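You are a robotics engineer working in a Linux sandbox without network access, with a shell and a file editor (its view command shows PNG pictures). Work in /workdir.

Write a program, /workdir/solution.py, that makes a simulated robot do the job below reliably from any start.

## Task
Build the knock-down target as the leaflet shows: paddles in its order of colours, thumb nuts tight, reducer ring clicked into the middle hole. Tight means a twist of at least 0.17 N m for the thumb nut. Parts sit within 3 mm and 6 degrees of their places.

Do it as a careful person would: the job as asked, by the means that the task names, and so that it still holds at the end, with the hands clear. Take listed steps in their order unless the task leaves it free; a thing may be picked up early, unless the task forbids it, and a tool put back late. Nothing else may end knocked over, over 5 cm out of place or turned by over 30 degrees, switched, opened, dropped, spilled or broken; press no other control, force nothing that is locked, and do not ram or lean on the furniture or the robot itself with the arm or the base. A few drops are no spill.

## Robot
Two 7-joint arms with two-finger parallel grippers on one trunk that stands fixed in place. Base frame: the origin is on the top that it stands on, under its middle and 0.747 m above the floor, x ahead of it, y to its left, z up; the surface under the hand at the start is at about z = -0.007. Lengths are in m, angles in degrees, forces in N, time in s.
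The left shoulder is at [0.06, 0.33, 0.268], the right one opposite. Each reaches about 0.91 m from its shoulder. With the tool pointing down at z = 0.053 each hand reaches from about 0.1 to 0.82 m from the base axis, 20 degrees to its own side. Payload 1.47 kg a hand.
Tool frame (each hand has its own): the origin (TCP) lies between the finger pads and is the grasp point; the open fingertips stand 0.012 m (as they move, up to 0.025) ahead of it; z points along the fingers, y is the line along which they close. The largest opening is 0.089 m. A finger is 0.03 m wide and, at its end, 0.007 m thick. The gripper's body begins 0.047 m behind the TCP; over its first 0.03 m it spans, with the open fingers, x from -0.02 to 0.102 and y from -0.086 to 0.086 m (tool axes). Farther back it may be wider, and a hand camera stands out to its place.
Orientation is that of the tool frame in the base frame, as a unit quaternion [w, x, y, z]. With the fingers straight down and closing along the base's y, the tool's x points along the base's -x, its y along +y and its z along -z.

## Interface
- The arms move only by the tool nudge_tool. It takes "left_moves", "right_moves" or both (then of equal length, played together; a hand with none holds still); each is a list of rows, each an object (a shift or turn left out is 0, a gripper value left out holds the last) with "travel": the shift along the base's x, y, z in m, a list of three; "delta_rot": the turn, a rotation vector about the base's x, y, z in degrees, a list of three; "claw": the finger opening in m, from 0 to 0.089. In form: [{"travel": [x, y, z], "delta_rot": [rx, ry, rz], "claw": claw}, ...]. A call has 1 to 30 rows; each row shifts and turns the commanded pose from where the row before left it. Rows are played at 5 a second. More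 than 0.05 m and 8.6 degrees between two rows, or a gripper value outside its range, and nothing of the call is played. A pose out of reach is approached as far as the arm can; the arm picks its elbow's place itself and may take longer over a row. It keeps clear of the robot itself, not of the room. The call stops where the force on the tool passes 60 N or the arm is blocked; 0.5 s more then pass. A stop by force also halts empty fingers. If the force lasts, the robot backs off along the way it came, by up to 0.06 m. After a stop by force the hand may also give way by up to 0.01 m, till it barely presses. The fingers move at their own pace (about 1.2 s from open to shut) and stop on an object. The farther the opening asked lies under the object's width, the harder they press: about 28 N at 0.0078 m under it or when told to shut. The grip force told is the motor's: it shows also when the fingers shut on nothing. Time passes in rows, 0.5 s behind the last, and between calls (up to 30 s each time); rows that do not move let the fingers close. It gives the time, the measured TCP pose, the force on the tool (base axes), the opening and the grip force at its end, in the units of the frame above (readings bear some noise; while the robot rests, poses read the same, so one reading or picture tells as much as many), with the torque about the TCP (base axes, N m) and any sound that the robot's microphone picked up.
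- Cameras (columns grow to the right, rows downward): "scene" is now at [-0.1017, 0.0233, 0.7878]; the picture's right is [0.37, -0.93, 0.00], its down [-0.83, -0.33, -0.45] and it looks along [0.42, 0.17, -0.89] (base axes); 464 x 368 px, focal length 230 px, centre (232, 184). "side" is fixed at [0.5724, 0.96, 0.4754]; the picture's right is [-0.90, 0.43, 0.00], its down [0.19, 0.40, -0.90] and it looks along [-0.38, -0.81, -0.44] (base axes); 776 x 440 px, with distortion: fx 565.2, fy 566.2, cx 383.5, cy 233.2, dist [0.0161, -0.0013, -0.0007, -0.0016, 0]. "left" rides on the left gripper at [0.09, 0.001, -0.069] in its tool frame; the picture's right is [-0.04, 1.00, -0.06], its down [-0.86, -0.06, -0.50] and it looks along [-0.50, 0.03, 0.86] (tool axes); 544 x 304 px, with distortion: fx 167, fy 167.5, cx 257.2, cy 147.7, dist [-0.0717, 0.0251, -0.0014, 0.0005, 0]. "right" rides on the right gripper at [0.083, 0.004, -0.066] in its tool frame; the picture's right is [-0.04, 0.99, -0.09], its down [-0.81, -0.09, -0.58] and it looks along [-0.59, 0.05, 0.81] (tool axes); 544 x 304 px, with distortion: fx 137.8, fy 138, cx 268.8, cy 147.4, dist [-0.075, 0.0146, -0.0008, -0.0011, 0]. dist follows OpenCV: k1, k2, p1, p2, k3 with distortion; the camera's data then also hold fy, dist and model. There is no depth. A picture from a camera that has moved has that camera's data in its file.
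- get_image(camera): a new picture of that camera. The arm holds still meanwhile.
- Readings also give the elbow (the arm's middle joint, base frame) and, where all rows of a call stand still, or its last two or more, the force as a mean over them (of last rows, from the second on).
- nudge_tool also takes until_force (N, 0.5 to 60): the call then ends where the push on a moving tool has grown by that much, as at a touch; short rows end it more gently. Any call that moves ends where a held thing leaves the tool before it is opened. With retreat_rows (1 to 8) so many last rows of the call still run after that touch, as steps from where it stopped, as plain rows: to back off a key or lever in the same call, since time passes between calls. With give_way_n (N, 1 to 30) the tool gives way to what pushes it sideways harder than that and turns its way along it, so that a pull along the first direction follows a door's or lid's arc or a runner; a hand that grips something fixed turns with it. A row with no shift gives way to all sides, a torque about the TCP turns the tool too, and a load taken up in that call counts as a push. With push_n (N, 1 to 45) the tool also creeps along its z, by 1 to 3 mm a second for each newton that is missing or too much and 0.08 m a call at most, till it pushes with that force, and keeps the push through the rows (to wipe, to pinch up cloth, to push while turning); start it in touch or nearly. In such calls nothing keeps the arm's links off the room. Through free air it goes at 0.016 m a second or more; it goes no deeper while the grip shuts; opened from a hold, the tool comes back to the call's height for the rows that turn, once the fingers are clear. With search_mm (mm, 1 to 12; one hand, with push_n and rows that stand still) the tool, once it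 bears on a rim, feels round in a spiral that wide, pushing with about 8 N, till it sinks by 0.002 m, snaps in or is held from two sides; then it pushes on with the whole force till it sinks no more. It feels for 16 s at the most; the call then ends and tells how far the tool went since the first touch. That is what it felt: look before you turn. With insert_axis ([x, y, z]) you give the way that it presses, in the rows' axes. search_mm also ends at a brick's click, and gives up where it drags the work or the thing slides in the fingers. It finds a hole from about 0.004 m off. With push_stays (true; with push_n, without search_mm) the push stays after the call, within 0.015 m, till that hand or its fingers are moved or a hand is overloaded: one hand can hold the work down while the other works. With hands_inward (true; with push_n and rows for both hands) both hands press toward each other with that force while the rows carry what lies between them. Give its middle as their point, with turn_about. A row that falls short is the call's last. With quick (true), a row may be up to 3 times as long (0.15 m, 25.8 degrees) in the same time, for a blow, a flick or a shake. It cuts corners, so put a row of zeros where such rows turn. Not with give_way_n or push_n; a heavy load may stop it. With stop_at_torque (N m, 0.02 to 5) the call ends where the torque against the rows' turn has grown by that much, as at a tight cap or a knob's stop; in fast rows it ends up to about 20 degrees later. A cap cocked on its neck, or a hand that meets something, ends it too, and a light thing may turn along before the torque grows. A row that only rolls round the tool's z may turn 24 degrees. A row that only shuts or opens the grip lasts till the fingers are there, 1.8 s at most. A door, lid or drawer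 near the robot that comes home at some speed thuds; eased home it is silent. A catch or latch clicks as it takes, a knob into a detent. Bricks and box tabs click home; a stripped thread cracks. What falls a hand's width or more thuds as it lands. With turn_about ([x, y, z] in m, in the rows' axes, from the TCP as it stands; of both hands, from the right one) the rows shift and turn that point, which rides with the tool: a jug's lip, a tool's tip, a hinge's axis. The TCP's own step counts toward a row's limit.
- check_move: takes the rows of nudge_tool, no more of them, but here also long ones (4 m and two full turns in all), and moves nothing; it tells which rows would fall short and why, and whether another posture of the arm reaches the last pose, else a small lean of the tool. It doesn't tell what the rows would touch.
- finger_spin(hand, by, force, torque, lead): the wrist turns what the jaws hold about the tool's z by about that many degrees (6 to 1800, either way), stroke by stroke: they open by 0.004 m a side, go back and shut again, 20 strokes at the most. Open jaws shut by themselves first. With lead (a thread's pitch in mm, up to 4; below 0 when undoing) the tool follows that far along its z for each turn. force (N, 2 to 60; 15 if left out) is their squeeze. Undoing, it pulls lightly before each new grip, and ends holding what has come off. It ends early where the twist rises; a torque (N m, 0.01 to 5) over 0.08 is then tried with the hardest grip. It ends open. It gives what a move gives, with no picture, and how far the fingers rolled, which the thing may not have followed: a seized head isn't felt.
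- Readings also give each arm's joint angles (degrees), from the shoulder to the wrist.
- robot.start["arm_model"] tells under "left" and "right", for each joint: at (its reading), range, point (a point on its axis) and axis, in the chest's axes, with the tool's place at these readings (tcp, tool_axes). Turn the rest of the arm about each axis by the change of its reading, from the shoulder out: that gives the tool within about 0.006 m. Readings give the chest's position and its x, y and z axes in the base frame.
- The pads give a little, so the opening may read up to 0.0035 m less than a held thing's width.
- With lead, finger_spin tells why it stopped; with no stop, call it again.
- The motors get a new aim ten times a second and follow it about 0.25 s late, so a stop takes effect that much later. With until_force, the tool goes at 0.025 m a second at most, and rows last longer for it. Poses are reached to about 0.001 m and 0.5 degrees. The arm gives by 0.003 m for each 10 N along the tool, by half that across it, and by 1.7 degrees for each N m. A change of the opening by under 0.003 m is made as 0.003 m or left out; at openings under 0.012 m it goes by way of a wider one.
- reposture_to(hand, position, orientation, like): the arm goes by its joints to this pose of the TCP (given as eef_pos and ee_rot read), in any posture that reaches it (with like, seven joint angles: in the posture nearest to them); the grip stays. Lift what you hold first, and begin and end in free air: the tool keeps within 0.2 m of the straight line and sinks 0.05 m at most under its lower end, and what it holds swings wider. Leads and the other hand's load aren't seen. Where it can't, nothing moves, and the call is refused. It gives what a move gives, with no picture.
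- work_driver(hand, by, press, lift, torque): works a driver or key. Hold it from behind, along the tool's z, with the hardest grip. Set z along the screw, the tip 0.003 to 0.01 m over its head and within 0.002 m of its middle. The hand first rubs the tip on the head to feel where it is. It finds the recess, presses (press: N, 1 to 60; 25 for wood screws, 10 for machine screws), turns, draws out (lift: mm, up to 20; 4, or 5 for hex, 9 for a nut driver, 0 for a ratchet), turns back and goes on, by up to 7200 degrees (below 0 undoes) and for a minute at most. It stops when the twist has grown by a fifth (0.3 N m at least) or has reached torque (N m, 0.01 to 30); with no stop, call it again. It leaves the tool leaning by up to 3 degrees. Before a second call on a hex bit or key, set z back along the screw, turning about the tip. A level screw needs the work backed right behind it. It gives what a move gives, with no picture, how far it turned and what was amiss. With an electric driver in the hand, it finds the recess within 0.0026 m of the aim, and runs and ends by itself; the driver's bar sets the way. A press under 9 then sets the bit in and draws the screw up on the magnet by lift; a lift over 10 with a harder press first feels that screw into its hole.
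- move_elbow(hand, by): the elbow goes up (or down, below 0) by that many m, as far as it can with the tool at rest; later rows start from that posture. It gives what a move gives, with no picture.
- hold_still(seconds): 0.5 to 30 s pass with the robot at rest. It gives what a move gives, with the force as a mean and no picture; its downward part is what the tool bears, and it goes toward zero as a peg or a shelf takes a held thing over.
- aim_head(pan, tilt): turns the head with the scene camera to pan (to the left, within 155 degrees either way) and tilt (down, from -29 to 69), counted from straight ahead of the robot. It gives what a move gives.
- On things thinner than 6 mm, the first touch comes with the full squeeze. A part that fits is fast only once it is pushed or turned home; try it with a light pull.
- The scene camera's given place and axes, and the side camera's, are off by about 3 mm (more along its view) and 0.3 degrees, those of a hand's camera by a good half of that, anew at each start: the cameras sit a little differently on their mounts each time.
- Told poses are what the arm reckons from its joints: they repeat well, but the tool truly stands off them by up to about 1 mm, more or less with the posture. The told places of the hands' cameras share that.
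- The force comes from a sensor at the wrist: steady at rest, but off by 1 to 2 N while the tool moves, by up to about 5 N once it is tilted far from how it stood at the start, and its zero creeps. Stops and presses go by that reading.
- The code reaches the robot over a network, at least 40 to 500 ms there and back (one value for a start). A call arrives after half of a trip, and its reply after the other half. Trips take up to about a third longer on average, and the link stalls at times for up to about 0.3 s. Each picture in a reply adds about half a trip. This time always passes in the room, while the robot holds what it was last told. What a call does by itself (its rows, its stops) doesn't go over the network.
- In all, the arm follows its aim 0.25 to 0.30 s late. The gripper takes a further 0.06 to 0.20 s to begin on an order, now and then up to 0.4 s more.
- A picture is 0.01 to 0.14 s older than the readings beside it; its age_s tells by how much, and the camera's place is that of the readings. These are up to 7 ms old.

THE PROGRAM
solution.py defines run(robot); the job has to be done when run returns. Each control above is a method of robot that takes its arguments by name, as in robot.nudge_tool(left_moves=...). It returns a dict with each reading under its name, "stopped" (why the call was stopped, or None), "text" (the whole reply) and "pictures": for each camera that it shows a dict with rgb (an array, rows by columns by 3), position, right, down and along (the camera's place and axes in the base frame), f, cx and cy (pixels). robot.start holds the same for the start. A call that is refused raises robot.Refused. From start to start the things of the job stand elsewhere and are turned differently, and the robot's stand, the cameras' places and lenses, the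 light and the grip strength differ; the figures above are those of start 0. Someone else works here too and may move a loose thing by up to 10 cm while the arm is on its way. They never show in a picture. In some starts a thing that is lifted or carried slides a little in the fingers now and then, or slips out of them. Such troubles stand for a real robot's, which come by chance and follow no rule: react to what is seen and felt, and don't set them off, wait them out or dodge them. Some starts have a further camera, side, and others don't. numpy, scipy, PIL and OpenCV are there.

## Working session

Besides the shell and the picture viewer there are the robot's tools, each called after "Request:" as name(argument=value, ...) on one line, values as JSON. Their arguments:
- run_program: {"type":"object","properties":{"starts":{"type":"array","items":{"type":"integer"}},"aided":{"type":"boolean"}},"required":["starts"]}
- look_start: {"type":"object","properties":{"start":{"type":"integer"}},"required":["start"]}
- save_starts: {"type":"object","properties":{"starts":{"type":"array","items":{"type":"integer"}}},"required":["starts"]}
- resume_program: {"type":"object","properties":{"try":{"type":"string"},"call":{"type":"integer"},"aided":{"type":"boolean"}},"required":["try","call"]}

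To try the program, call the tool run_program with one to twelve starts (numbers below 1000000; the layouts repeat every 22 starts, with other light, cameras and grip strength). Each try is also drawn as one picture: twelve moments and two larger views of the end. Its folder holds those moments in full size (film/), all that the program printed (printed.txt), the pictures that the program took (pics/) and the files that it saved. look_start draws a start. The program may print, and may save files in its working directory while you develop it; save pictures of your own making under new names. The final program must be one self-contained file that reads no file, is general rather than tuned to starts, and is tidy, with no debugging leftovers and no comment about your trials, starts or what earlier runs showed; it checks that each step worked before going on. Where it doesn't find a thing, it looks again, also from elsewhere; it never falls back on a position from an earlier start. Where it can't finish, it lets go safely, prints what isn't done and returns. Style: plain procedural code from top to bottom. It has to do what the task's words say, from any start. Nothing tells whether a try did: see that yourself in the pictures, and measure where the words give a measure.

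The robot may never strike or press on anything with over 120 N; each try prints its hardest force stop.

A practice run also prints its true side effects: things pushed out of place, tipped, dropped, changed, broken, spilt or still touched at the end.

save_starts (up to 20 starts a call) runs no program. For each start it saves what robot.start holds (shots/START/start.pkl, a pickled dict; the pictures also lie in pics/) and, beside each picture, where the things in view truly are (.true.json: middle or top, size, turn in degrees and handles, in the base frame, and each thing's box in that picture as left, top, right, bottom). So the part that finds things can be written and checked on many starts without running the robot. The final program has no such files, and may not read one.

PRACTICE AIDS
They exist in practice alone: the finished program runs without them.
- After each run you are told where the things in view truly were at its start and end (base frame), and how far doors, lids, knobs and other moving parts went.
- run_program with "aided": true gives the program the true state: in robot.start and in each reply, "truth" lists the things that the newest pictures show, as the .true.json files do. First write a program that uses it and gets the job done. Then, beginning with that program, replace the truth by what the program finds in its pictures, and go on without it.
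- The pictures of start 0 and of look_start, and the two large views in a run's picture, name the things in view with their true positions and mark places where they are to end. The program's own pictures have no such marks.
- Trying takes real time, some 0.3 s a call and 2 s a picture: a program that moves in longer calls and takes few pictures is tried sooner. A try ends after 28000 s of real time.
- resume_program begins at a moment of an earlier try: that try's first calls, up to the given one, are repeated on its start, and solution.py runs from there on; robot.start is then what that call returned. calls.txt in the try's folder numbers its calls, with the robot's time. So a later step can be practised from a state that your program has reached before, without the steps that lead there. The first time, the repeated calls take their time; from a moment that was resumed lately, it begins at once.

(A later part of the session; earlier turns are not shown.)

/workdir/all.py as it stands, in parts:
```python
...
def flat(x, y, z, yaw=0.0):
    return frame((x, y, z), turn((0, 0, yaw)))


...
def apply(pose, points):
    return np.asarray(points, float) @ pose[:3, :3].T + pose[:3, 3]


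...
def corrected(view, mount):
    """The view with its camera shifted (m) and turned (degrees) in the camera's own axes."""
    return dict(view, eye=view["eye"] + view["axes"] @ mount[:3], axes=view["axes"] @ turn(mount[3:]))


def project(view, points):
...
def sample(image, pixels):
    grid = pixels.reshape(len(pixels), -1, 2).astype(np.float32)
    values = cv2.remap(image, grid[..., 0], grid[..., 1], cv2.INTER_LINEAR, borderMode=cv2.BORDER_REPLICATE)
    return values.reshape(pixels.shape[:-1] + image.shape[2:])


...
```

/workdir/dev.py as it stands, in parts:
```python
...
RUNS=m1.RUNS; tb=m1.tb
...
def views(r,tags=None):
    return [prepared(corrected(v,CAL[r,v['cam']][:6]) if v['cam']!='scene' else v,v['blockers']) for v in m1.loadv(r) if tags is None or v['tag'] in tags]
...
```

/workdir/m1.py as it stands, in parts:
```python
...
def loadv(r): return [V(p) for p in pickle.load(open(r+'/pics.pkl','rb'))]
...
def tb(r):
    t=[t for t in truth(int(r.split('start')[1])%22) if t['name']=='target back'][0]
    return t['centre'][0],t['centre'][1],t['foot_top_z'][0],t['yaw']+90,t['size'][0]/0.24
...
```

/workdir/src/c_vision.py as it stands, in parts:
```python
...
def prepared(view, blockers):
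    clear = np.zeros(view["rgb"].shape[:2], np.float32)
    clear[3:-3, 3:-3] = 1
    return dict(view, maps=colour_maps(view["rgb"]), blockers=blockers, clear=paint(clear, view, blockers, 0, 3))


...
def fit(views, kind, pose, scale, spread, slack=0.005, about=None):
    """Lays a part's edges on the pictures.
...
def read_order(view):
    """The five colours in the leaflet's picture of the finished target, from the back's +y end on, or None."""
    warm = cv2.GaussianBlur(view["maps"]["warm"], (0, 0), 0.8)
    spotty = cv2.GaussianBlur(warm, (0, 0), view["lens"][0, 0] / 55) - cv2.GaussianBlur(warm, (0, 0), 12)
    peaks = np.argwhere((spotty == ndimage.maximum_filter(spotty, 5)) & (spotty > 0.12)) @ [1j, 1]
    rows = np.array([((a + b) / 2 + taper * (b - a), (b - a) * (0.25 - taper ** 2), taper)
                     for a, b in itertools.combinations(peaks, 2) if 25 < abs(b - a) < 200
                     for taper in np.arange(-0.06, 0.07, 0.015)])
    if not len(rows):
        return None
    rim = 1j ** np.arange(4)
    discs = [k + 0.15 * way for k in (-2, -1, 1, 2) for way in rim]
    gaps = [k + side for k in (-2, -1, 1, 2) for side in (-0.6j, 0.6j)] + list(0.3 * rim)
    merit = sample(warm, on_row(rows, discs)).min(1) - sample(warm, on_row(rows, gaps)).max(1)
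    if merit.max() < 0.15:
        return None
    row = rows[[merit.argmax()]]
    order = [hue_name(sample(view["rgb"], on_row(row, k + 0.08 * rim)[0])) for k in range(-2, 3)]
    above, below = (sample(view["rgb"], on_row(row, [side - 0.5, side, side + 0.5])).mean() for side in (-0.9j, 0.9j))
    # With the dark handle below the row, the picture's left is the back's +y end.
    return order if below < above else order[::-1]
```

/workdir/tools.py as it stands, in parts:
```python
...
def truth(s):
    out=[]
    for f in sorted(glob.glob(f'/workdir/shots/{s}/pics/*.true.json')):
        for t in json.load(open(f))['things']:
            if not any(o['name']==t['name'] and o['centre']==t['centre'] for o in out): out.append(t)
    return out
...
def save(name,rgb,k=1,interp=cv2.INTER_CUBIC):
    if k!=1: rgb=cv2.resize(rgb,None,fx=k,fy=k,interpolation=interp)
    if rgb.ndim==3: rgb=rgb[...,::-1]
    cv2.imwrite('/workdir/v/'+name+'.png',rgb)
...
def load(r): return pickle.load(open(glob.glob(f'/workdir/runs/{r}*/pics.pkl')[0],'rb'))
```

```bash
cd /workdir && cat mech_base.py && cat dev.py && cat t2.py && cat t3.py && cat pr.sh && cat tools.py
```

```text
import pickle
S={};AIM={};PICS=[]
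SH={'left':np.array([0.06,0.33]),'right':np.array([0.06,-0.33])};SG={'left':-1,'right':1}
np.set_printoptions(suppress=True,precision=2,linewidth=170)
def note(r):
    S.update({k:v for k,v in r.items() if k!='pictures'}); return r
def pose(h):
    return frame(S[h+'_eef_pos'],Rotation.from_quat(np.roll(S[h+'_ee_rot'],-1)).as_matrix())
def extra(r): return [l for l in r['text'].split('\n') if not l.startswith(('left_','right_','chest','head','clock','stopped in','left joints','right joints'))]
def tip(g): return 0.0255-0.055+np.sqrt(0.055**2-(g/2-0.009)**2)
def posture(h,T):
    p=T[:3,3];a=np.degrees(np.arctan2(p[1]-SH[h][1],p[0]-SH[h][0]))
    note(ROB.reposture_to(hand=h,position=p.tolist(),orientation=np.roll(Rotation.from_matrix(T[:3,:3]).as_quat(),1).tolist(),like=[SG[h]*a,0,0,110,0,70,SG[h]*wrap(a-yaw_of(T))])); AIM[h]=T
def rep(tag,h,r,T=None):
    P=pose(h)
    print(tag,'t',r['clock'],'B',apply(inverse(B),P[:3,3])*1e3,'' if T is None else ('err',(P-T)[:3,3]*1e3,turn_vector(P[:3,:3]@T[:3,:3].T)),'F',r[h+'_ft_force'],'M',r[h+'_ft_torque'],'g',r[h+'_finger_gap'],r[h+'_grip_force'],(r['stopped'] or '')[:70],extra(r))
def goto(h,T,claw=None,step=0.04,tag='',**kw):
    A=AIM[h]; d=(T-A)[:3,3]; rv=turn_vector(T[:3,:3]@A[:3,:3].T)
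    n=int(min(30,max(1,np.ceil(np.linalg.norm(d)/step),np.ceil(np.linalg.norm(rv)/8))))
    row={'travel':(d/n).tolist(),'delta_rot':(rv/n).tolist()}
    if claw is not None: row['claw']=claw
    r=note(ROB.nudge_tool(**{h+'_moves':[row]*n},**kw))
    AIM[h]=pose(h) if r['stopped'] else T
    rep(tag,h,r,T)
    assert 'out of reach' not in r['text'] and 'left the tool' not in r['text']
    return r
def still(h,n=1,claw=None,tag='',**kw):
    r=note(ROB.nudge_tool(**{h+'_moves':[{'travel':[0,0,0]} if claw is None else {'claw':claw}]*n},**kw)); rep(tag,h,r,AIM[h])
    if kw: AIM[h]=pose(h)
    return r
def snap(h,tag=''):
    p=ROB.get_image(camera=h)['pictures'][h]; p['tag']=tag; p['cam']=h
    if h in SH: p['pose']=(pose(h)[:3,3],pose(h)[:3,:3]); p['gap']=S[h+'_finger_gap']
    else: p['all']=dict(S)
    PICS.append(p)
def run(robot):
    global ROB; ROB=robot; note(robot.start)
    for h in SH: AIM[h]=pose(h)
    try: main(robot)
    finally: pickle.dump(PICS,open('pics.pkl','wb'))
z0=-0.0056;sc=1.052
B=flat(.2975,.2092,z0,2.58)
def inb(x,y,z): return apply(B,np.array([x,y,z])*sc/1000)
def pick(h,name,x,y,psi,w,low=0.0015,lean=0):
    print('=====',name)
    T=tool_at((x,y,z0+low+tip(w)),psi) if not lean else tool_at((x,y,z0+.03),psi,lean)@frame((0,0,-.014))
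    goto(h,raised(T,.12),claw=w+.012,tag='over'); goto(h,T,step=.025,tag='down'); snap(h,name+' open'); still(h,claw=w-.008,tag='grip'); snap(h,name+' grip')
    goto(h,raised(T,.12),tag='lift'); snap(h,name+' held'); return low+tip(w)
def put(h,name,p,psi,off,w,above=.02,release=True,f=8,lean=0):
    T=tool_at(p+[0,0,off],psi) if not lean else tool_at(p+[0,0,.03],psi,lean)@frame((0,0,-.014))
    goto(h,raised(T,.09),tag='carry'); goto(h,raised(T,above),step=.02,tag='hover'); snap(h,name+' hover')
    goto(h,raised(T,-.003),step=.002,until_force=f,tag='set')
    if release: let(h,name,w)
def let(h,name,w):
    still(h,claw=w+.01,tag='open'); goto(h,raised(AIM[h],.09),tag='up'); snap(h,name+' done')

def where(name,x,y):
    L=[t['centre'] for c in ('scene','right','left') for t in ROB.get_image(camera=c)['truth'] if name in t['name'] and t['centre'][2]<.016]
    c=min(L,key=lambda c:np.hypot(c[0]-x,c[1]-y))
    return (x,y) if not .004<np.hypot(c[0]-x,c[1]-y) else c[:2]
import glob,pickle,time
from tools import save,grid as mosaic,truth
exec(compile(''.join(open(f).read() for f in sorted(glob.glob('/workdir/src/*.py'))),'all.py','exec'))
open('/workdir/all.py','w').write(''.join(open(f).read() for f in sorted(glob.glob('/workdir/src/*.py'))))
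np.set_printoptions(suppress=True,precision=2,linewidth=170)
import m1
RUNS=m1.RUNS; tb=m1.tb
CAL=pickle.load(open('/workdir/cal.pkl','rb'))
def views(r,tags=None):
    return [prepared(corrected(v,CAL[r,v['cam']][:6]) if v['cam']!='scene' else v,v['blockers']) for v in m1.loadv(r) if tags is None or v['tag'] in tags]
def overlay(v,things,scale,k=3):
    im=cv2.resize((255*(v['rgb']/255)**0.75).astype(np.uint8),None,fx=k,fy=k,interpolation=cv2.INTER_CUBIC)
    for t in things:
        for p in project(v,edge_rows(t['kind'],t['pose'],scale,v)[:,0]): cv2.circle(im,tuple(np.round((p+.5)*k-.5).astype(int).tolist()),1,(255,0,255),-1)
    return im
from dev import *
for r in RUNS:
    t=tb(r);t0=time.time()
    print(r[9:],[''.join(c[0] for c in read_order(v) or '-') for v in views(r,['leaf','survey','close'])],round(time.time()-t0,1),end=' ')
    V=views(r,['head']); g=ground((0,-.6),(.8,.7),0)
    for s,p in likely_poses(V,'back',1.0,g)[:2]:
        for fl in (0,180):
            f=fit(V,'back',p@flat(0,0,0,fl),1.0,(.02,.02,0,0,0,5,.05),.015); print('|',round(s,2),(f['pose'][:2,3]-t[:2])*1e3,round(wrap(yaw_of(f['pose'])-t[3])),round(f['scale']-t[4],2),round(f['support'],2),end='')
    print()
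from dev import *
import sys
ims=[]
for r in RUNS:
    t=tb(r);t0=time.time()
    print(r[9:],[''.join(c[0] for c in read_order(v) or '-') for v in views(r,['leaf'])],round(time.time()-t0,1),end=' ')
    V=views(r,['survey']);print(int(V[0]['lens'][0,0]),end=' ')
    g=ground((0,-.35),(.66,.6),t[2]); found=[]
    for kind in KIT:
        f=find_parts(V,kind,t[4],g,found); found+=f
        print('|',kind,*['%d%s'%(x['merit']*100,x.get('hue',' ')[0].strip()) for x in f],end=' ')
    print()
    d=clutter_distances(V,g,found,t[4]); im=sample(V[2]['rgb'],project(V[2],g)); im[d<0]=im[d<0]*.5+[120,0,0]; ims.append(im.astype(np.uint8)[::-1,::-1])
save('a',mosaic(ims,4),.8)
sed -E 's/"(right|left) joints allow[^"]*"//; s/array//g; s/ +/ /g; s/\(.err., /e/; s/[()]//g' runs/$1*/printed.txt
import json,glob,pickle,numpy as np,cv2
def truth(s):
    out=[]
    for f in sorted(glob.glob(f'/workdir/shots/{s}/pics/*.true.json')):
        for t in json.load(open(f))['things']:
            if not any(o['name']==t['name'] and o['centre']==t['centre'] for o in out): out.append(t)
    return out
def start(s): return pickle.load(open(f'/workdir/shots/{s}/start.pkl','rb'))
def save(name,rgb,k=1,interp=cv2.INTER_CUBIC):
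    if k!=1: rgb=cv2.resize(rgb,None,fx=k,fy=k,interpolation=interp)
    if rgb.ndim==3: rgb=rgb[...,::-1]
    cv2.imwrite('/workdir/v/'+name+'.png',rgb)
def grid(ims,n):
    h=max(i.shape[0] for i in ims);w=max(i.shape[1] for i in ims)
    r=(len(ims)+n-1)//n
    G=np.zeros((r*h,n*w,3),np.uint8)
    for k,i in enumerate(ims):
        if i.ndim==2:i=np.dstack([i]*3)
        G[k//n*h:k//n*h+i.shape[0],k%n*w:k%n*w+i.shape[1]]=i
    return G
def ray(p,u,v):
    K=np.array([[p['f'],0,p['cx']],[0,p.get('fy',p['f']),p['cy']],[0,0,1.]])
    x,y=cv2.undistortPoints(np.array([[[u,v]]],float),K,np.array(p.get('dist',np.zeros(5)),float))[0,0]
    d=x*np.array(p['right'])+y*np.array(p['down'])+np.array(p['along'])
    return np.array(p['position']),d/np.linalg.norm(d)
def tri(rs):
    A=sum(np.eye(3)-np.outer(d,d) for o,d in rs);b=sum((np.eye(3)-np.outer(d,d))@o for o,d in rs)
    return np.linalg.solve(A,b)
def proj(p,X):
    X=np.asarray(X,float); d=X-p['position']
    z=d@p['along']; zz=np.where(z>1e-3,z,1e-3); x=d@p['right']/zz; y=d@p['down']/zz
    k1,k2,p1,p2,k3=p.get('dist',np.zeros(5)); r=np.minimum(x*x+y*y,30)
    g=1+r*(k1+r*(k2+r*k3))
    u=p['f']*(x*g+2*p1*x*y+p2*(r+2*x*x))+p['cx']; v=p.get('fy',p['f'])*(y*g+p1*(r+2*y*y)+2*p2*x*y)+p['cy']
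    return np.stack([np.where(z>1e-3,u,-1e4),v],-1)
def warp(p,X):
    uv=proj(p,X).astype(np.float32)
    return cv2.remap(p['rgb'],uv[...,0],uv[...,1],cv2.INTER_CUBIC)
def load(r): return pickle.load(open(glob.glob(f'/workdir/runs/{r}*/pics.pkl')[0],'rb'))
```

```bash
cd /workdir && cat solution.py | tail -90; cat collect1.py | head -120; ls runs
```

```text
def in_picture(view, pixels, margin=0):
    height, width = view["rgb"].shape[:2]
    return ((pixels >= margin) & (pixels <= np.array([width, height]) - 1 - margin)).all(-1)


def sample(image, pixels):
    grid = pixels.reshape(len(pixels), -1, 2).astype(np.float32)
    values = cv2.remap(image, grid[..., 0], grid[..., 1], cv2.INTER_LINEAR, borderMode=cv2.BORDER_REPLICATE)
    return values.reshape(pixels.shape[:-1] + image.shape[2:])
import pickle
S={};AIM={};PICS=[]
SH={'left':np.array([0.06,0.33]),'right':np.array([0.06,-0.33])};SG={'left':-1,'right':1}
np.set_printoptions(suppress=True,precision=2,linewidth=170)
def note(r):
    S.update({k:v for k,v in r.items() if k!='pictures'}); return r
def pose(h):
    return frame(S[h+'_eef_pos'],Rotation.from_quat(np.roll(S[h+'_ee_rot'],-1)).as_matrix())
def extra(r): return [l for l in r['text'].split('\n') if not l.startswith(('left_','right_','chest','head','clock','stopped in','left joints','right joints'))]
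def tip(g): return 0.0255-0.055+np.sqrt(0.055**2-(g/2-0.009)**2)
def posture(h,T):
    p=T[:3,3];a=np.degrees(np.arctan2(p[1]-SH[h][1],p[0]-SH[h][0]))
    note(ROB.reposture_to(hand=h,position=p.tolist(),orientation=np.roll(Rotation.from_matrix(T[:3,:3]).as_quat(),1).tolist(),like=[SG[h]*a,0,0,110,0,70,SG[h]*wrap(a-yaw_of(T))])); AIM[h]=T
def rep(tag,h,r,T=None):
    P=pose(h)
    print(tag,'t',r['clock'],'B',apply(inverse(B),P[:3,3])*1e3,'' if T is None else ('err',(P-T)[:3,3]*1e3,turn_vector(P[:3,:3]@T[:3,:3].T)),'F',r[h+'_ft_force'],'M',r[h+'_ft_torque'],'g',r[h+'_finger_gap'],r[h+'_grip_force'],(r['stopped'] or '')[:70],extra(r))
def goto(h,T,claw=None,step=0.04,tag='',**kw):
    A=AIM[h]; d=(T-A)[:3,3]; rv=turn_vector(T[:3,:3]@A[:3,:3].T)
    n=int(min(30,max(1,np.ceil(np.linalg.norm(d)/step),np.ceil(np.linalg.norm(rv)/8))))
    row={'travel':(d/n).tolist(),'delta_rot':(rv/n).tolist()}
    if claw is not None: row['claw']=claw
    r=note(ROB.nudge_tool(**{h+'_moves':[row]*n},**kw))
    AIM[h]=pose(h) if r['stopped'] else T
    rep(tag,h,r,T)
    assert 'out of reach' not in r['text'] and 'left the tool' not in r['text']
    return r
def still(h,n=1,claw=None,tag='',**kw):
    r=note(ROB.nudge_tool(**{h+'_moves':[{'travel':[0,0,0]} if claw is None else {'claw':claw}]*n},**kw)); rep(tag,h,r,AIM[h])
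    if kw: AIM[h]=pose(h)
    return r
def snap(h,tag=''):
    p=ROB.get_image(camera=h)['pictures'][h]; p['tag']=tag; p['cam']=h
    if h in SH: p['pose']=(pose(h)[:3,3],pose(h)[:3,:3]); p['gap']=S[h+'_finger_gap']
    else: p['all']=dict(S)
    PICS.append(p)
def run(robot):
    global ROB; ROB=robot; note(robot.start)
    for h in SH: AIM[h]=pose(h)
    try: main(robot)
    finally: pickle.dump(PICS,open('pics.pkl','wb'))
z0=-0.0056;sc=1.052
B=flat(.2975,.2092,z0,2.58)
def inb(x,y,z): return apply(B,np.array([x,y,z])*sc/1000)
def pick(h,name,x,y,psi,w,low=0.0015,lean=0):
    print('=====',name)
    T=tool_at((x,y,z0+low+tip(w)),psi) if not lean else tool_at((x,y,z0+.03),psi,lean)@frame((0,0,-.014))
    goto(h,raised(T,.12),claw=w+.012,tag='over'); goto(h,T,step=.025,tag='down'); snap(h,name+' open'); still(h,claw=w-.008,tag='grip'); snap(h,name+' grip')
    goto(h,raised(T,.12),tag='lift'); snap(h,name+' held'); return low+tip(w)
def put(h,name,p,psi,off,w,above=.02,release=True,f=8,lean=0):
    T=tool_at(p+[0,0,off],psi) if not lean else tool_at(p+[0,0,.03],psi,lean)@frame((0,0,-.014))
    goto(h,raised(T,.09),tag='carry'); goto(h,raised(T,above),step=.02,tag='hover'); snap(h,name+' hover')
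    goto(h,raised(T,-.003),step=.002,until_force=f,tag='set')
    if release: let(h,name,w)
def let(h,name,w):
    still(h,claw=w+.01,tag='open'); goto(h,raised(AIM[h],.09),tag='up'); snap(h,name+' done')

def where(name,x,y):
    L=[t['centre'] for c in ('scene','right','left') for t in ROB.get_image(camera=c)['truth'] if name in t['name'] and t['centre'][2]<.016]
    c=min(L,key=lambda c:np.hypot(c[0]-x,c[1]-y))
    return (x,y) if not .004<np.hypot(c[0]-x,c[1]-y) else c[:2]
def tr():
    return [(t['yaw'],t['centre']) for t in ROB.get_image(camera='left')['truth'] if 'back' in t['name'] or 'nut' in t['name'] and t['centre'][2]>.03]
def main(robot):
    h='left'; n=5
    for k in range(12):
        r=note(robot.nudge_tool(left_moves=[{'delta_rot':[0,0,-23],'travel':[0,0,-.001*23/360]}]*n,stop_at_torque=.08)); rep('spin',h,r); print(yaw_of(pose(h)),tr())
        if r['stopped']: break
        n=10
        r=note(robot.nudge_tool(left_moves=[{'claw':.034}]+[{'delta_rot':[0,0,23]}]*n+[{'travel':[0,0,0]},{'claw':.018}]))
    for k in range(16):
        r=note(robot.nudge_tool(left_moves=[{'delta_rot':[0,0,-3]}]))
        print(round(yaw_of(pose(h)),1),r[h+'_ft_torque'][2],r[h+'_ft_force'],extra(r),tr())
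    still(h,claw=0.04,tag='open')
    AIM[h]=pose(h); goto(h,raised(AIM[h],.15))
    posture('left',tool_at((.32,.64,.45),50))
    h='right'; posture(h,tool_at((.43,-.12,.25),90))
    o=pick(h,'ring',.4318,-.1236,92,.035,.009); put(h,'ring',inb(28,0,41),182,o,.035,above=.02,release=False,f=4)
    for k in range(18): 
        r=goto(h,raised(AIM[h],-.001),tag='press')
        if r[h+'_ft_force'][2]>48: break
    goto(h,raised(pose(h),-.001),step=.002,tag='relax');let(h,'ring',.036)
import numpy as np, pickle, cv2, time
from scipy.spatial.transform import Rotation as Rot
S={}
SH={'left':np.array([0.06,0.33]),'right':np.array([0.06,-0.33])}
SG={'left':-1,'right':1}
def note(r):
    S.update({k:v for k,v in r.items() if k!='pictures'}); return r
def pose(h):
    q=S[h+'_ee_rot']
    return np.array(S[h+'_eef_pos']),Rot.from_quat([q[1],q[2],q[3],q[0]]).as_matrix()
def down(yaw,pitch=0):
    c,s=np.cos(np.radians(yaw)),np.sin(np.radians(yaw))
    return np.array([[c,s,0],[s,-c,0],[0,0,-1.]])@Rot.from_euler('y',pitch,degrees=True).as_matrix()
def wrap(a): return (a+180)%360-180
def extra(r): return [l for l in r['text'].split('\n') if not l.startswith(('left_','right_','chest','head','clock'))]
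def az(h,p): return np.degrees(np.arctan2(p[1]-SH[h][1],p[0]-SH[h][0]))
def posture(robot,h,p,R):
    a=az(h,p); yaw=np.degrees(np.arctan2(R[0,1],-R[1,1]))
    q=Rot.from_matrix(R).as_quat()
    try:
        r=note(robot.reposture_to(hand=h,position=list(map(float,p)),orientation=[q[3],q[0],q[1],q[2]],like=[SG[h]*a,0,0,110,0,70,SG[h]*wrap(a-yaw)]))
        print('posture',h,p,r[h+'_eef_pos'],r[h+'_joint angles'],extra(r),r['clock'])
    except robot.Refused as e: print('refused',h,p,e)
def goto(robot,h,p,R,claw=None,step=0.04,**kw):
    p0,R0=pose(h)
    d=np.array(p)-p0; rv=np.degrees(Rot.from_matrix(R@R0.T).as_rotvec())
    n=int(max(1,np.ceil(np.linalg.norm(d)/step),np.ceil(np.linalg.norm(rv)/8)))
    row={'travel':(d/n).tolist(),'delta_rot':(rv/n).tolist()}
    if claw is not None: row['claw']=claw
    r=note(robot.nudge_tool(**{h+'_moves':[row]*n},**kw))
    e=np.linalg.norm(pose(h)[0]-p)
    if r['stopped'] or e>0.002: print('goto',h,p,round(e,4),r['stopped'],extra(r),r[h+'_joint angles'])
    return r
PICS=[]
def snap(robot,h,tag=''):
    r=note(robot.get_image(camera=h)); p=r['pictures'][h]; p['tag']=tag;p['truth']=r.get('truth'); p['cam']=h
    if h!='scene' and h!='side': p['pose']=pose(h); p['gap']=S[h+'_finger_gap']
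    PICS.append(p); return p
def run(robot):
    note(robot.start)
    try: main(robot)
    finally: pickle.dump(PICS,open('pics.pkl','wb'))
def main(robot):
    T=robot.start['truth']
    if isinstance(T,dict): T=T['things']
    b=[t for t in T if t['name']=='target back'][0]['centre']
    for h in ('left','right'):
        p,R=pose(h); goto(robot,h,[p[0]-0.05,p[1],0.36],R)
    posture(robot,'left',[0.33,0.66,0.36],down(50))
    posture(robot,'right',[0.42,-0.4,0.36],down(60))
    note(robot.aim_head(pan=15,tilt=63)); snap(robot,'scene','head')
    h='right'
    posture(robot,h,[b[0],b[1]-0.3,0.3],down(90))
    for dy in (-0.32,-0.19,-0.06,0.07,0.2):
        R=down(90,25)
        goto(robot,h,np.array([b[0]-0.01,b[1]+dy,0.28])-R@[0.09,0,-0.067],R); snap(robot,h,'survey')
    def calib(h,yaws):
        for y in yaws:
            goto(robot,h,[b[0],b[1],0.15],down(y)); snap(robot,h,'calib')
        goto(robot,h,[b[0],b[1],0.085],down(y)); snap(robot,h,'calib')
        goto(robot,h,[b[0],b[1],0.22],down(y)); snap(robot,h,'calib')
    goto(robot,h,[b[0],b[1],0.15],down(90))
    for t in T:
        if t['name']=='spacer':
            c=np.array(t['centre']); p,_=pose(h); o=''
            for y in (-45,0,45,90,135,180):
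                r=robot.check_move(right_moves=[{'delta_rot':[0,0,y-90]},{'travel':[c[0]-p[0],c[1]-p[1],0.1-p[2]]},{'travel':[0,0,c[2]+0.028-0.1]}])
                o+='Y' if 'every row' in r['text'] else '-'
            print(c,o)
    calib(h,(0,90,180))
    R=down(180,-25)
    goto(robot,h,[b[0]+0.08,b[1]-0.07,0.2],R); snap(robot,h,'leaf')
    goto(robot,h,[b[0]+0.14,b[1]-0.07,0.15],R); snap(robot,h,'leaf')
    goto(robot,h,[b[0],b[1]-0.07,0.15],down(120))
    for dx,dy,y in ((0.06,0,180),(0.1,-0.22,180),(-0.06,-0.25,90),(-0.14,-0.05,0)):
        goto(robot,h,[b[0]+dx,b[1]+dy,0.1],down(y)); snap(robot,h,'close')
    goto(robot,h,[b[0],b[1]-0.2,0.3],down(60))
    posture(robot,'right',[0.42,-0.4,0.36],down(60))
    h='left'
    posture(robot,h,[b[0]+0.05,b[1]+0.24,0.25],down(0))
    snap(robot,h,'plate')
    goto(robot,h,[b[0],b[1]+0.24,0.12],down(0)); snap(robot,h,'plate')
    goto(robot,h,[b[0]+0.03,b[1],0.15],down(0))
    calib(h,(90,0,-90))
003_start0
004_start1
005_start0
005_start12
006_start0
007_start0
008_start0
009_start0
010_start1
010_start10
010_start11
010_start2
010_start3
010_start30
010_start37
010_start4
010_start5
010_start6
010_start7
010_start9
011_start1
012_start1
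013_start1
014_start1
015_start1
016_start1
017_start1
```

View /workdir/start0/pics/000_scene.png

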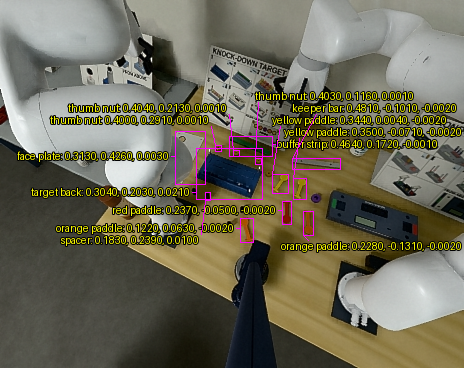

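```bash
cd /workdir && cat m1.py | head -60; cat > t4.py <<'E'
from dev import *
r=RUNS[2]
V=views(r,['survey','calib'])
print(r)
save('a',mosaic([(255*(v['rgb']/255)**.8).astype(np.uint8) for v in V[:9]],3))
P=pickle.load(open('runs/014_start1/pics.pkl','rb'))
print([p['tag'] for p in P])
P=pickle.load(open('runs/012_start1/pics.pkl','rb'))
print([p['tag'] for p in P])
E
python t4.py
```

```text
import sys; sys.path.insert(0,'src')
from a_geometry import *
from tools import save,grid,truth
import pickle,glob
np.set_printoptions(suppress=True,precision=2,linewidth=170)
def tip(g): return 0.0255-0.055+np.sqrt(0.055**2-(g/2-0.009)**2)
def gripper(g):
    t=tip(g)*1000;h=g*500
    S=[box(-40,38,-55,55,-150,-47)]
    for s in (-1,1): S+=[box(-16,16,s*h,s*(h+7),t-50,t),box(-16,16,s*h,s*(h+14),t-60,t-18),box(-14,14,0,s*(h+40),-70,t-55)]
    return S
def V(p):
    v=view_of(p); v['tag']=p['tag']; v['cam']=p['cam']
    if 'pose' in p: v['tool']=frame(*p['pose']); v['blockers']=placed(gripper(p['gap']),v['tool'])
    return v
def loadv(r): return [V(p) for p in pickle.load(open(r+'/pics.pkl','rb'))]
GAMMA=[1.6]
def tint(c): return c/(c.sum(-1,keepdims=True)+40)
def edges(view,rows,reach):
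    pts=rows[:,0]; px=project(view,pts)
    ok=in_picture(view,px,4)&(first_hit(view['blockers'],view['eye'],pts,0.002)>1)
    rows,px=rows[ok],px[ok]; pts=rows[:,0]
    if len(pts)<3: return pts[:0],px[:0],px[:0],np.zeros(0)
    t=project(view,pts+rows[:,1]*1e-4)-px; t/=np.linalg.norm(t,axis=1,keepdims=True)+1e-12
    n=t[:,::-1]*[1,-1]; n*=np.sign(((project(view,pts+rows[:,2]*1e-4)-px)*n).sum(1))[:,None]
    off=np.arange(-reach-2.5,reach+2.51,0.5)
    g=px[:,None]+off[:,None]*n[:,None]
    prof=sum(sample(view['rgb'],g+k*t[:,None]) for k in (-1,0,1))/3
    f=tint(prof); own=np.median(f[:,np.argmin(abs(off+2.5))],0)
    d=np.linalg.norm(f-own,axis=-1)
    w=np.clip((d[:,8:]-d[:,:-8])/(d[:,8:]+d[:,:-8]+0.03),0,1)
    lin=255*(prof/255)**GAMMA[0]
    gr=np.linalg.norm(lin[:,6:-2]-lin[:,2:-6],axis=-1); off=off[4:-4]
    pk=(gr[:,1:-1]>=gr[:,:-2])&(gr[:,1:-1]>gr[:,2:])
    sc=pk*(np.sqrt(gr)*w)[:,1:-1]*np.exp(-0.5*(off[1:-1]/reach)**2)
    k=sc.argmax(1)+1; i=np.arange(len(k))
    a,b,c=gr[i,k-1],gr[i,k],gr[i,k+1]
    o=off[k]+0.25*np.clip((a-c)/np.minimum(a-2*b+c,-1e-6),-1,1)
    return pts,px+o[:,None]*n,n,w[i,k]*(sc.max(1)>0)
def solve(build,x0,sigma,views,reaches=(6,4,3,2,2,2),extra=None):
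    """build(x)-> (views, solids list, bias)"""
    x=np.array(x0,float); sigma=np.array(sigma,float)
    for reach in reaches:
        vs,groups,bias=build(x); obs=[]
        for vi,v in enumerate(vs):
          for gi,S in enumerate(groups):
            st=2.5*np.linalg.norm(S[0][2]-v['eye'])/v['lens'][0,0]
            pts,hit,n,w=edges(v,outline(S,v['eye'],st),reach)
            if not len(pts): continue
            k=np.argmin([abs(distance_to([s],pts)) for s in S],0)
            A=np.array([s[1] for s in S])[k];M=np.array([s[2] for s in S])[k];H=np.array([s[3] for s in S])[k]
            obs.append((vi,gi,k,np.einsum('ni,nij->nj',pts-M,A)/H,hit,n,w))
        def res(x):
            vs,groups,bias=build(x);out=[]
            for vi,gi,k,u,hit,n,w in obs:
                S=groups[gi]
                A=np.array([s[1] for s in S])[k];M=np.array([s[2] for s in S])[k];H=np.array([s[3] for s in S])[k]
                out.append(((project(vs[vi],M+np.einsum('nij,nj->ni',A,u*H))-hit)*n).sum(1)+bias)
            return np.concatenate(out)
        W=np.concatenate([o[-1] for o in obs]); r=res(x)
runs/010_start1
['spacer open', 'spacer grip', 'spacer held', 'spacer hover', 'spacer done', 'spacer open', 'spacer grip', 'spacer held', 'spacer hover', 'spacer done', 'spacer open', 'spacer grip', 'spacer held', 'spacer hover', 'spacer done', 'spacer open', 'spacer grip', 'spacer held', 'spacer hover', 'spacer done', 'plate open', 'plate grip', 'plate held', 'plate hover', 'plate done', 'nut open', 'nut grip', 'nut held', 'nut hover']
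['grip', 'grip', 'grip', 'grip', 'grip', 'grip', 'strip open', 'strip grip', 'strip held', 'strip hover', 'strip done', 'paddle open', 'paddle grip', 'paddle held', 'paddle hover', 'paddle done', 'paddle open', 'paddle grip', 'paddle held', 'paddle hover', 'paddle done', 'paddle open', 'paddle grip', 'paddle held', 'paddle hover', 'paddle done', 'paddle open', 'paddle grip', 'paddle held', 'paddle hover', 'paddle done', 'paddle open', 'paddle grip', 'paddle held', 'paddle hover', 'paddle done', 'bar open', 'bar grip', 'bar held', 'bar hover', 'bar done', 'spacer open', 'spacer grip', 'spacer held', 'spacer hover']
```

View /workdir/v/a.png

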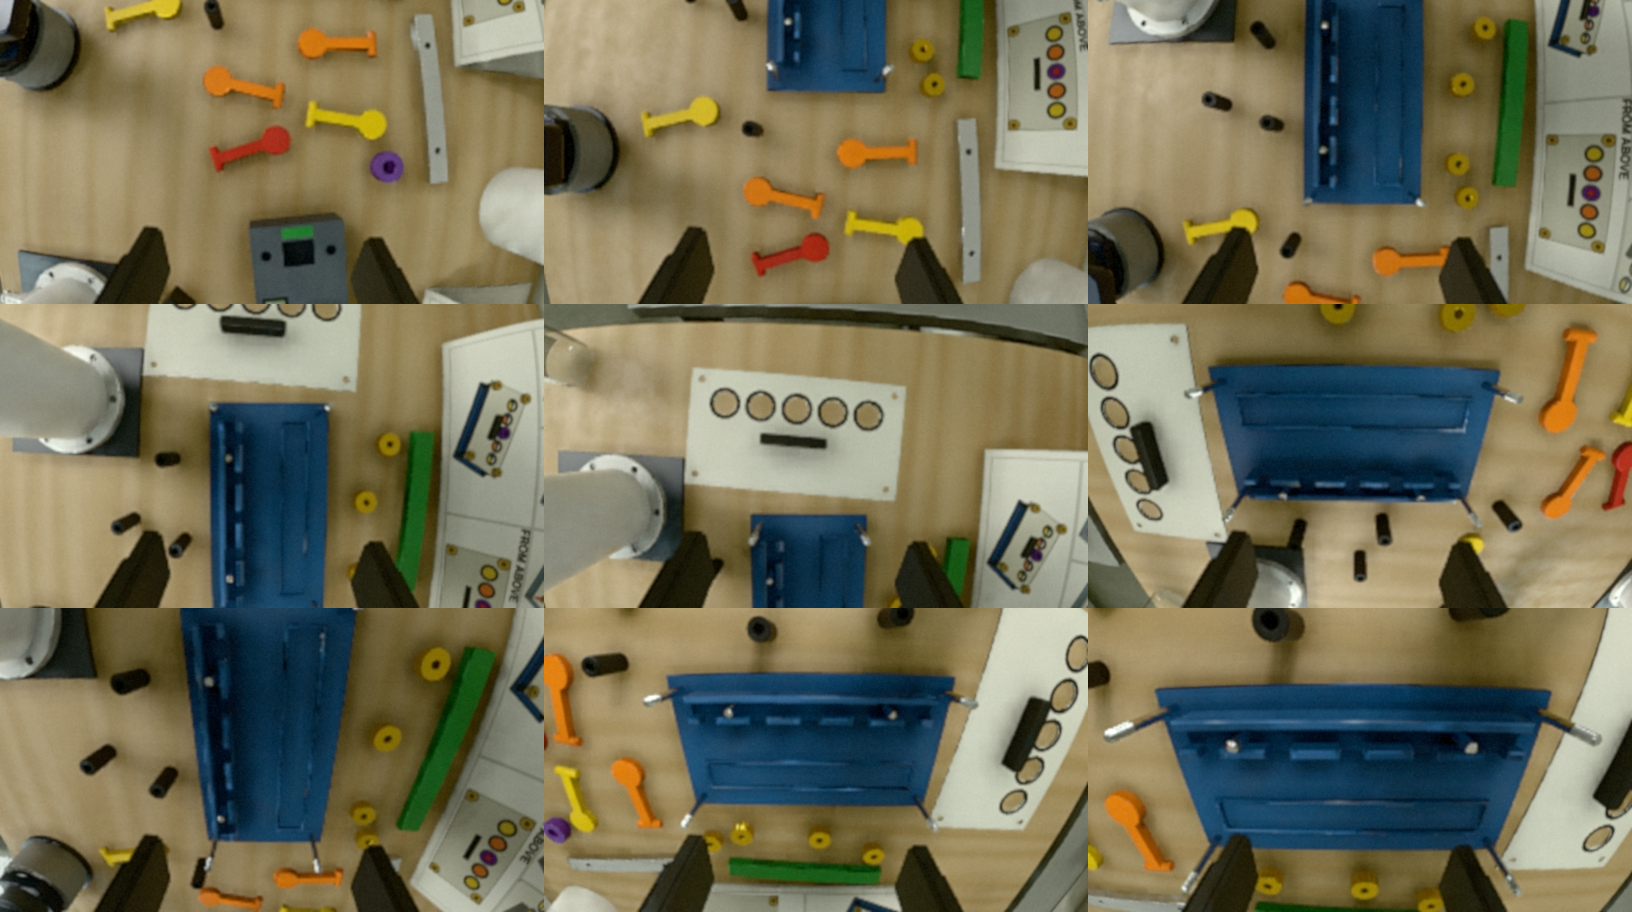

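```bash
cd /workdir && cat > t4.py <<'E'
from dev import *
P=pickle.load(open('runs/012_start1/pics.pkl','rb'))+pickle.load(open('runs/014_start1/pics.pkl','rb'))
ims=[]
for n in ('strip','paddle','bar','spacer','plate','nut'):
    for t in ('grip','hover','done'):
        L=[p for p in P if p['tag']==n+' '+t]
        ims.append((255*(L[-1]['rgb']/255)**.8).astype(np.uint8) if L else ims[-1]*0)
save('a',mosaic(ims,3),.85)
E
python t4.py
```

```text
(no output)
```

View /workdir/v/a.png

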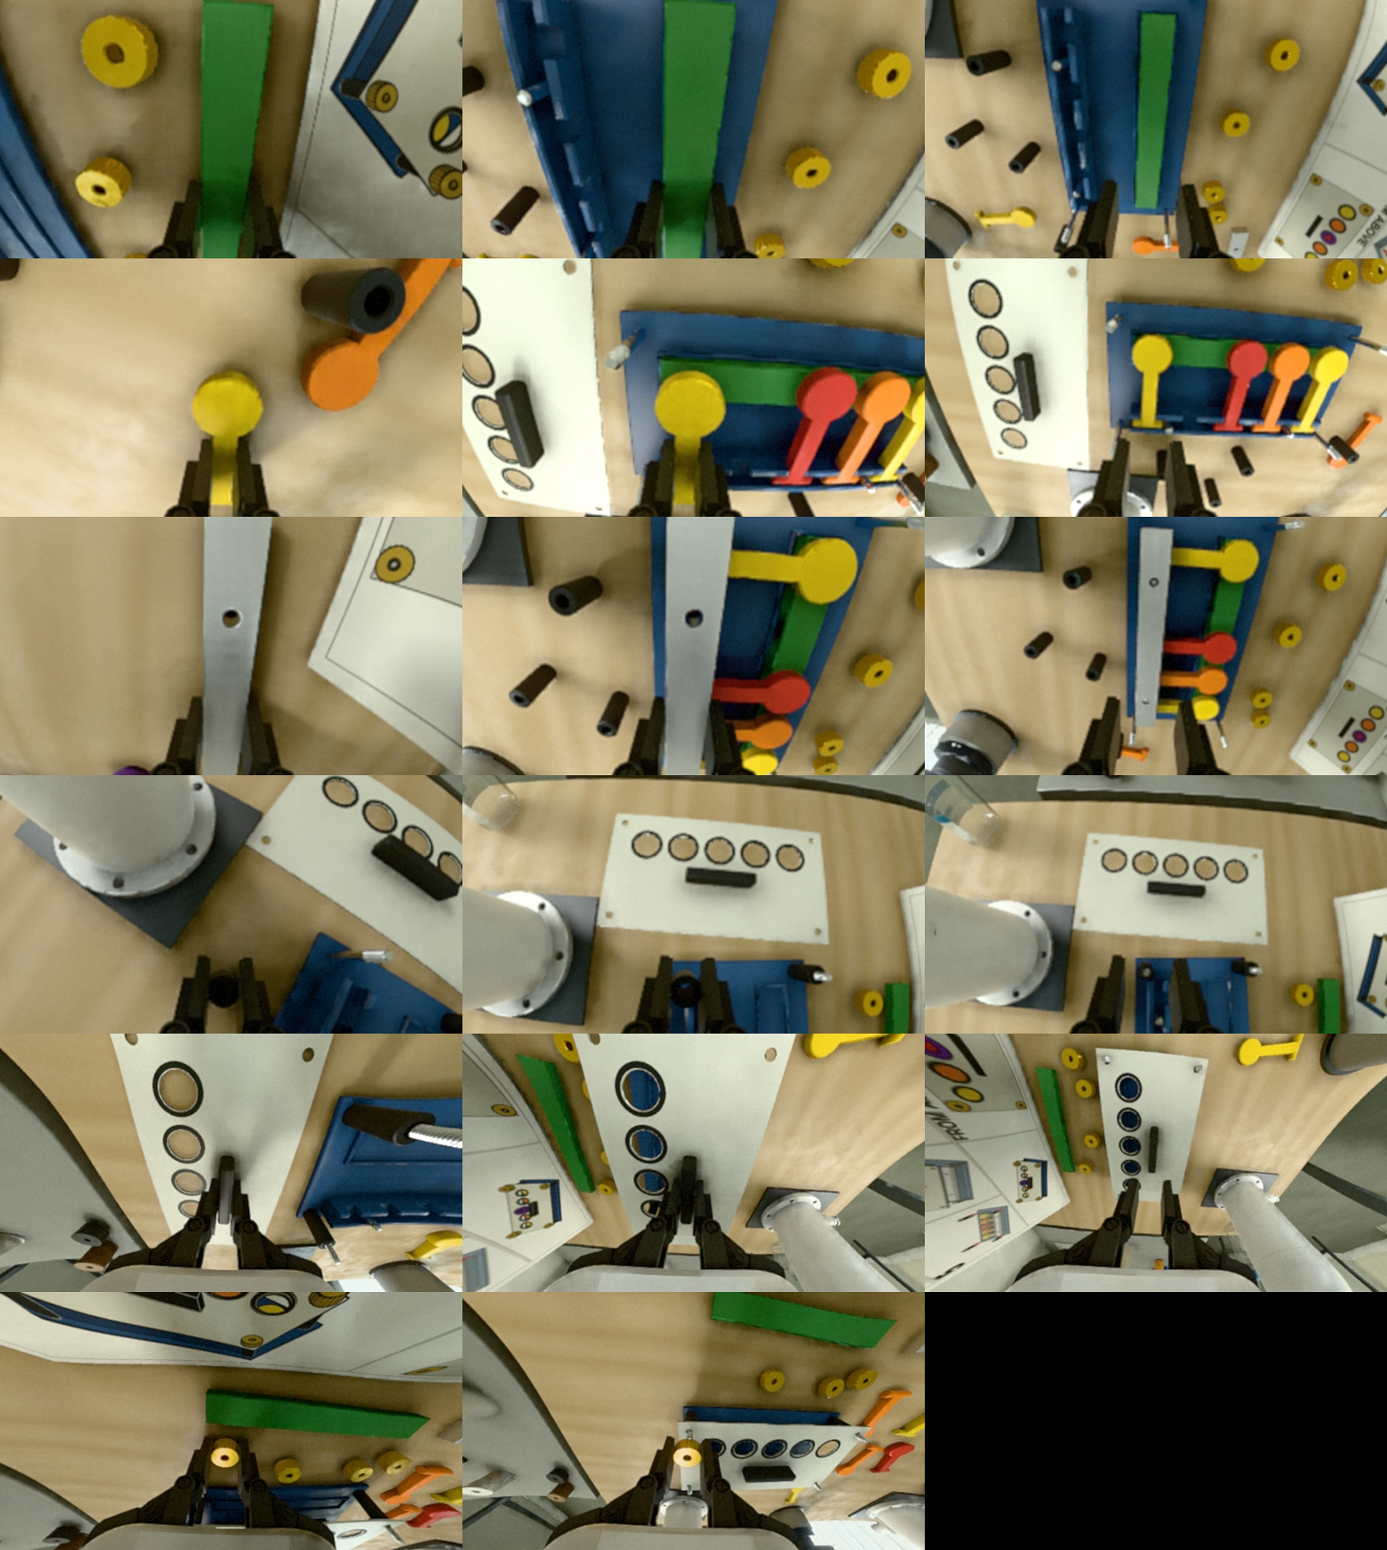

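```bash
cd /workdir && python - <<'E'
s=open('src/c_vision.py').read()
s=s.replace("""    peaks = np.argwhere((spotty == ndimage.maximum_filter(spotty, 5)) & (spotty > 0.12)) @ [1j, 1]
""","""    is_peak = (spotty == ndimage.maximum_filter(spotty, 5)) & (spotty > 0.12)
    peaks = np.argwhere(is_peak)[np.argsort(-spotty[is_peak])[:80]] @ [1j, 1]
""")
open('src/c_vision.py','w').write(s)
E
cat > t2.py <<'E'
from dev import *
for r in RUNS:
    t=tb(r);t0=time.time()
    print(r[9:],[''.join(c[0] for c in read_order(v) or '-') for v in views(r,['leaf','survey'])],round(time.time()-t0,1),end=' ')
    for cam in ('right','left'):
        V=[prepared(v,v['blockers']) for v in m1.loadv(r) if v['tag']=='calib' and v['cam']==cam]
        for fl in (0,180):
            t0=time.time()
            f=fit(V,'back',flat(t[0]+.007,t[1]-.006,0,t[3]+fl+2),1.0,(.02,.02,.01,0,0,5,.05,.002,.002,.003,.3,.3,.3),.02)
            b=[np.mean([sample(ndimage.minimum_filter(v['maps']['blue'],3),project(corrected(v,f['mount']),apply(f['pose'],np.array([[sg*-40,y,37] for y in(-60,60)])*f['scale']/1000))) for v in V]) for sg in(1,-1)]
            print('|',round(f['scale']-t[4],3),round(f['support'],2),np.array(b),end='')
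    print(round(time.time()-t0,1))
E
python t2.py; python - <<'E'
from tools import *
import collections
D=collections.defaultdict(list)
for s in range(40):
    for t in truth(s): D[t['name']].append((s,t))
print(D['spacer'][0])
for n,L in D.items():
    S=np.array([t['size'] for s,t in L]); print(n,len(L),S.min(0),S.max(0))
E
```

```text
start0 ['-', 'yoroy', 'yoroy', 'yoroy', '-', 'yoroy', 'yoroy'] 0.2 | 0.06 0.09 [1.  0.2]| 0.142 0.13 [0.2 0.7]| 0.212 0.09 [0.6  0.13]| 0.327 0.2 [0.29 0.4 ]0.1
start12 ['-', 'yoroy', 'yoroy', 'yoroy', '-', 'yoroy', 'yoroy'] 0.2 | 0.083 0.14 [1. 0.]| 0.005 0.42 [0.11 1.  ]| 0.159 0.09 [0.15 0.2 ]| 0.132 0.1 [0.2  0.14]0.1
start1 ['-', 'yoroy', 'yoroy', '-', '-', 'yoroy', 'yoroy'] 0.2 | -0.003 0.93 [0.  0.8]| -0.003 0.75 [0.8 0. ]| 0.005 0.92 [0. 1.]| 0.007 0.9 [1. 0.]0.1
start10 ['yoroy', 'yoroy', 'yoroy', '-', 'yoroy', 'yoroy', 'yoroy'] 0.2 | 0.057 0.1 [1. 0.]| -0.063 0.16 [0.2 1. ]| -0.025 0.08 [0.48 0.2 ]| -0.157 0.23 [0.2 0.6]0.1
start11 ['-', 'yoroy', 'yoroy', 'yoroy', '-', 'yoroy', 'yoroy'] 0.2 | -0.004 0.93 [0.   0.61]| -0.005 0.79 [0.61 0.  ]| 0.0 0.9 [0. 1.]| 0.002 0.85 [1. 0.]0.1
start2 ['-', '-', 'yoroy', 'yoroy', '-', 'yoroy', 'yoroy'] 0.1 | -0.001 0.94 [0.  0.6]| -0.001 0.79 [0.6 0. ]| 0.003 0.94 [0. 1.]| 0.005 0.89 [1. 0.]0.1
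start3 ['yoroy', 'yoroy', 'yoroy', '-', '-', 'yoroy', 'yoroy'] 0.2 | 0.067 0.11 [0.8 0.2]| -0.177 0.06 [0.2  0.62]| 0.226 0.19 [0.62 0.2 ]| 0.23 0.18 [0.2  0.64]0.1
start30 ['-', 'yoroy', 'yoroy', 'yoroy', '-', 'yoroy', 'yoroy'] 0.2 | 0.003 0.89 [0.   0.62]| 0.001 0.8 [0.62 0.  ]| 0.003 0.88 [0. 1.]| 0.007 0.86 [1. 0.]0.1
start37 ['ooyrr', 'yoroy', 'yoroy', '-', '-', 'yoroy', 'yoroy'] 0.2 | -0.002 0.92 [0.   0.63]| -0.004 0.82 [0.63 0.  ]| -0.007 0.93 [0. 1.]| -0.005 0.86 [1. 0.]0.1
start4 ['-', 'yoroy', 'yoroy', '-', '-', 'yoroy', 'yoroy'] 0.2 | 0.113 0.26 [0.4 0.2]| -0.003 0.55 [0.62 0.36]| -0.01 0.07 [0.59 0.2 ]| -0.029 0.09 [0.2 0.5]0.1
start5 ['yoroy', 'yoroy', 'yoroy', '-', '-', '-', 'yoroy'] 0.2 | 0.068 0.32 [0.4  0.07]| 0.008 0.6 [0.42 0.4 ]| 0.003 0.94 [0. 1.]| 0.005 0.94 [1. 0.]0.1
start6 ['-', 'yoroy', 'yoroy', 'yoroy', '-', 'yoroy', 'yoroy'] 0.2 | 0.024 0.1 [0.82 0.2 ]| 0.06 0.09 [0.2 0.7]| 0.168 0.1 [0.27 0.23]| 0.23 0.11 [0.21 0.19]0.1
start7 ['yyoyy', 'yyoyy', 'yoroy', 'yoroy', '-', 'yoroy', 'yoroy'] 0.2 | 0.091 0.11 [1.  0.2]| 0.064 0.13 [0.2  0.97]| 0.397 0.27 [0.4 0.1]| 0.19 0.16 [0.1  0.41]0.1
start9 ['-', 'yoroy', 'yoroy', 'yoroy', 'yoroy', 'yoroy', 'yoroy'] 0.2 | 0.0 0.67 [0.3  0.43]| 0.0 0.54 [0.43 0.32]| -0.005 0.94 [0. 1.]| -0.003 0.68 [1.   0.24]0.1
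(0, {'name': 'spacer', 'centre': [0.181, 0.293, 0.01], 'size': [0.015, 0.015, 0.035], 'yaw': -158.0, 'tilt': 0, 'foot_top_z': [-0.007, 0.027], 'box': [101, -11, 125, 7]})
target back 40 [0.222 0.12  0.054] [0.259 0.14  0.063]
buffer strip 40 [0.175 0.022 0.011] [0.205 0.026 0.013]
yellow paddle 80 [0.03  0.082 0.009] [0.035 0.096 0.011]
orange paddle 80 [0.03  0.082 0.009] [0.035 0.096 0.011]
red paddle 40 [0.03  0.082 0.009] [0.035 0.096 0.011]
keeper bar 40 [0.179 0.02  0.01 ] [0.209 0.024 0.012]
spacer 160 [0.015 0.015 0.033] [0.017 0.017 0.039]
face plate 40 [0.222 0.12  0.02 ] [0.259 0.14  0.024]
thumb nut 120 [0.023 0.023 0.015] [0.027 0.027 0.017]
```

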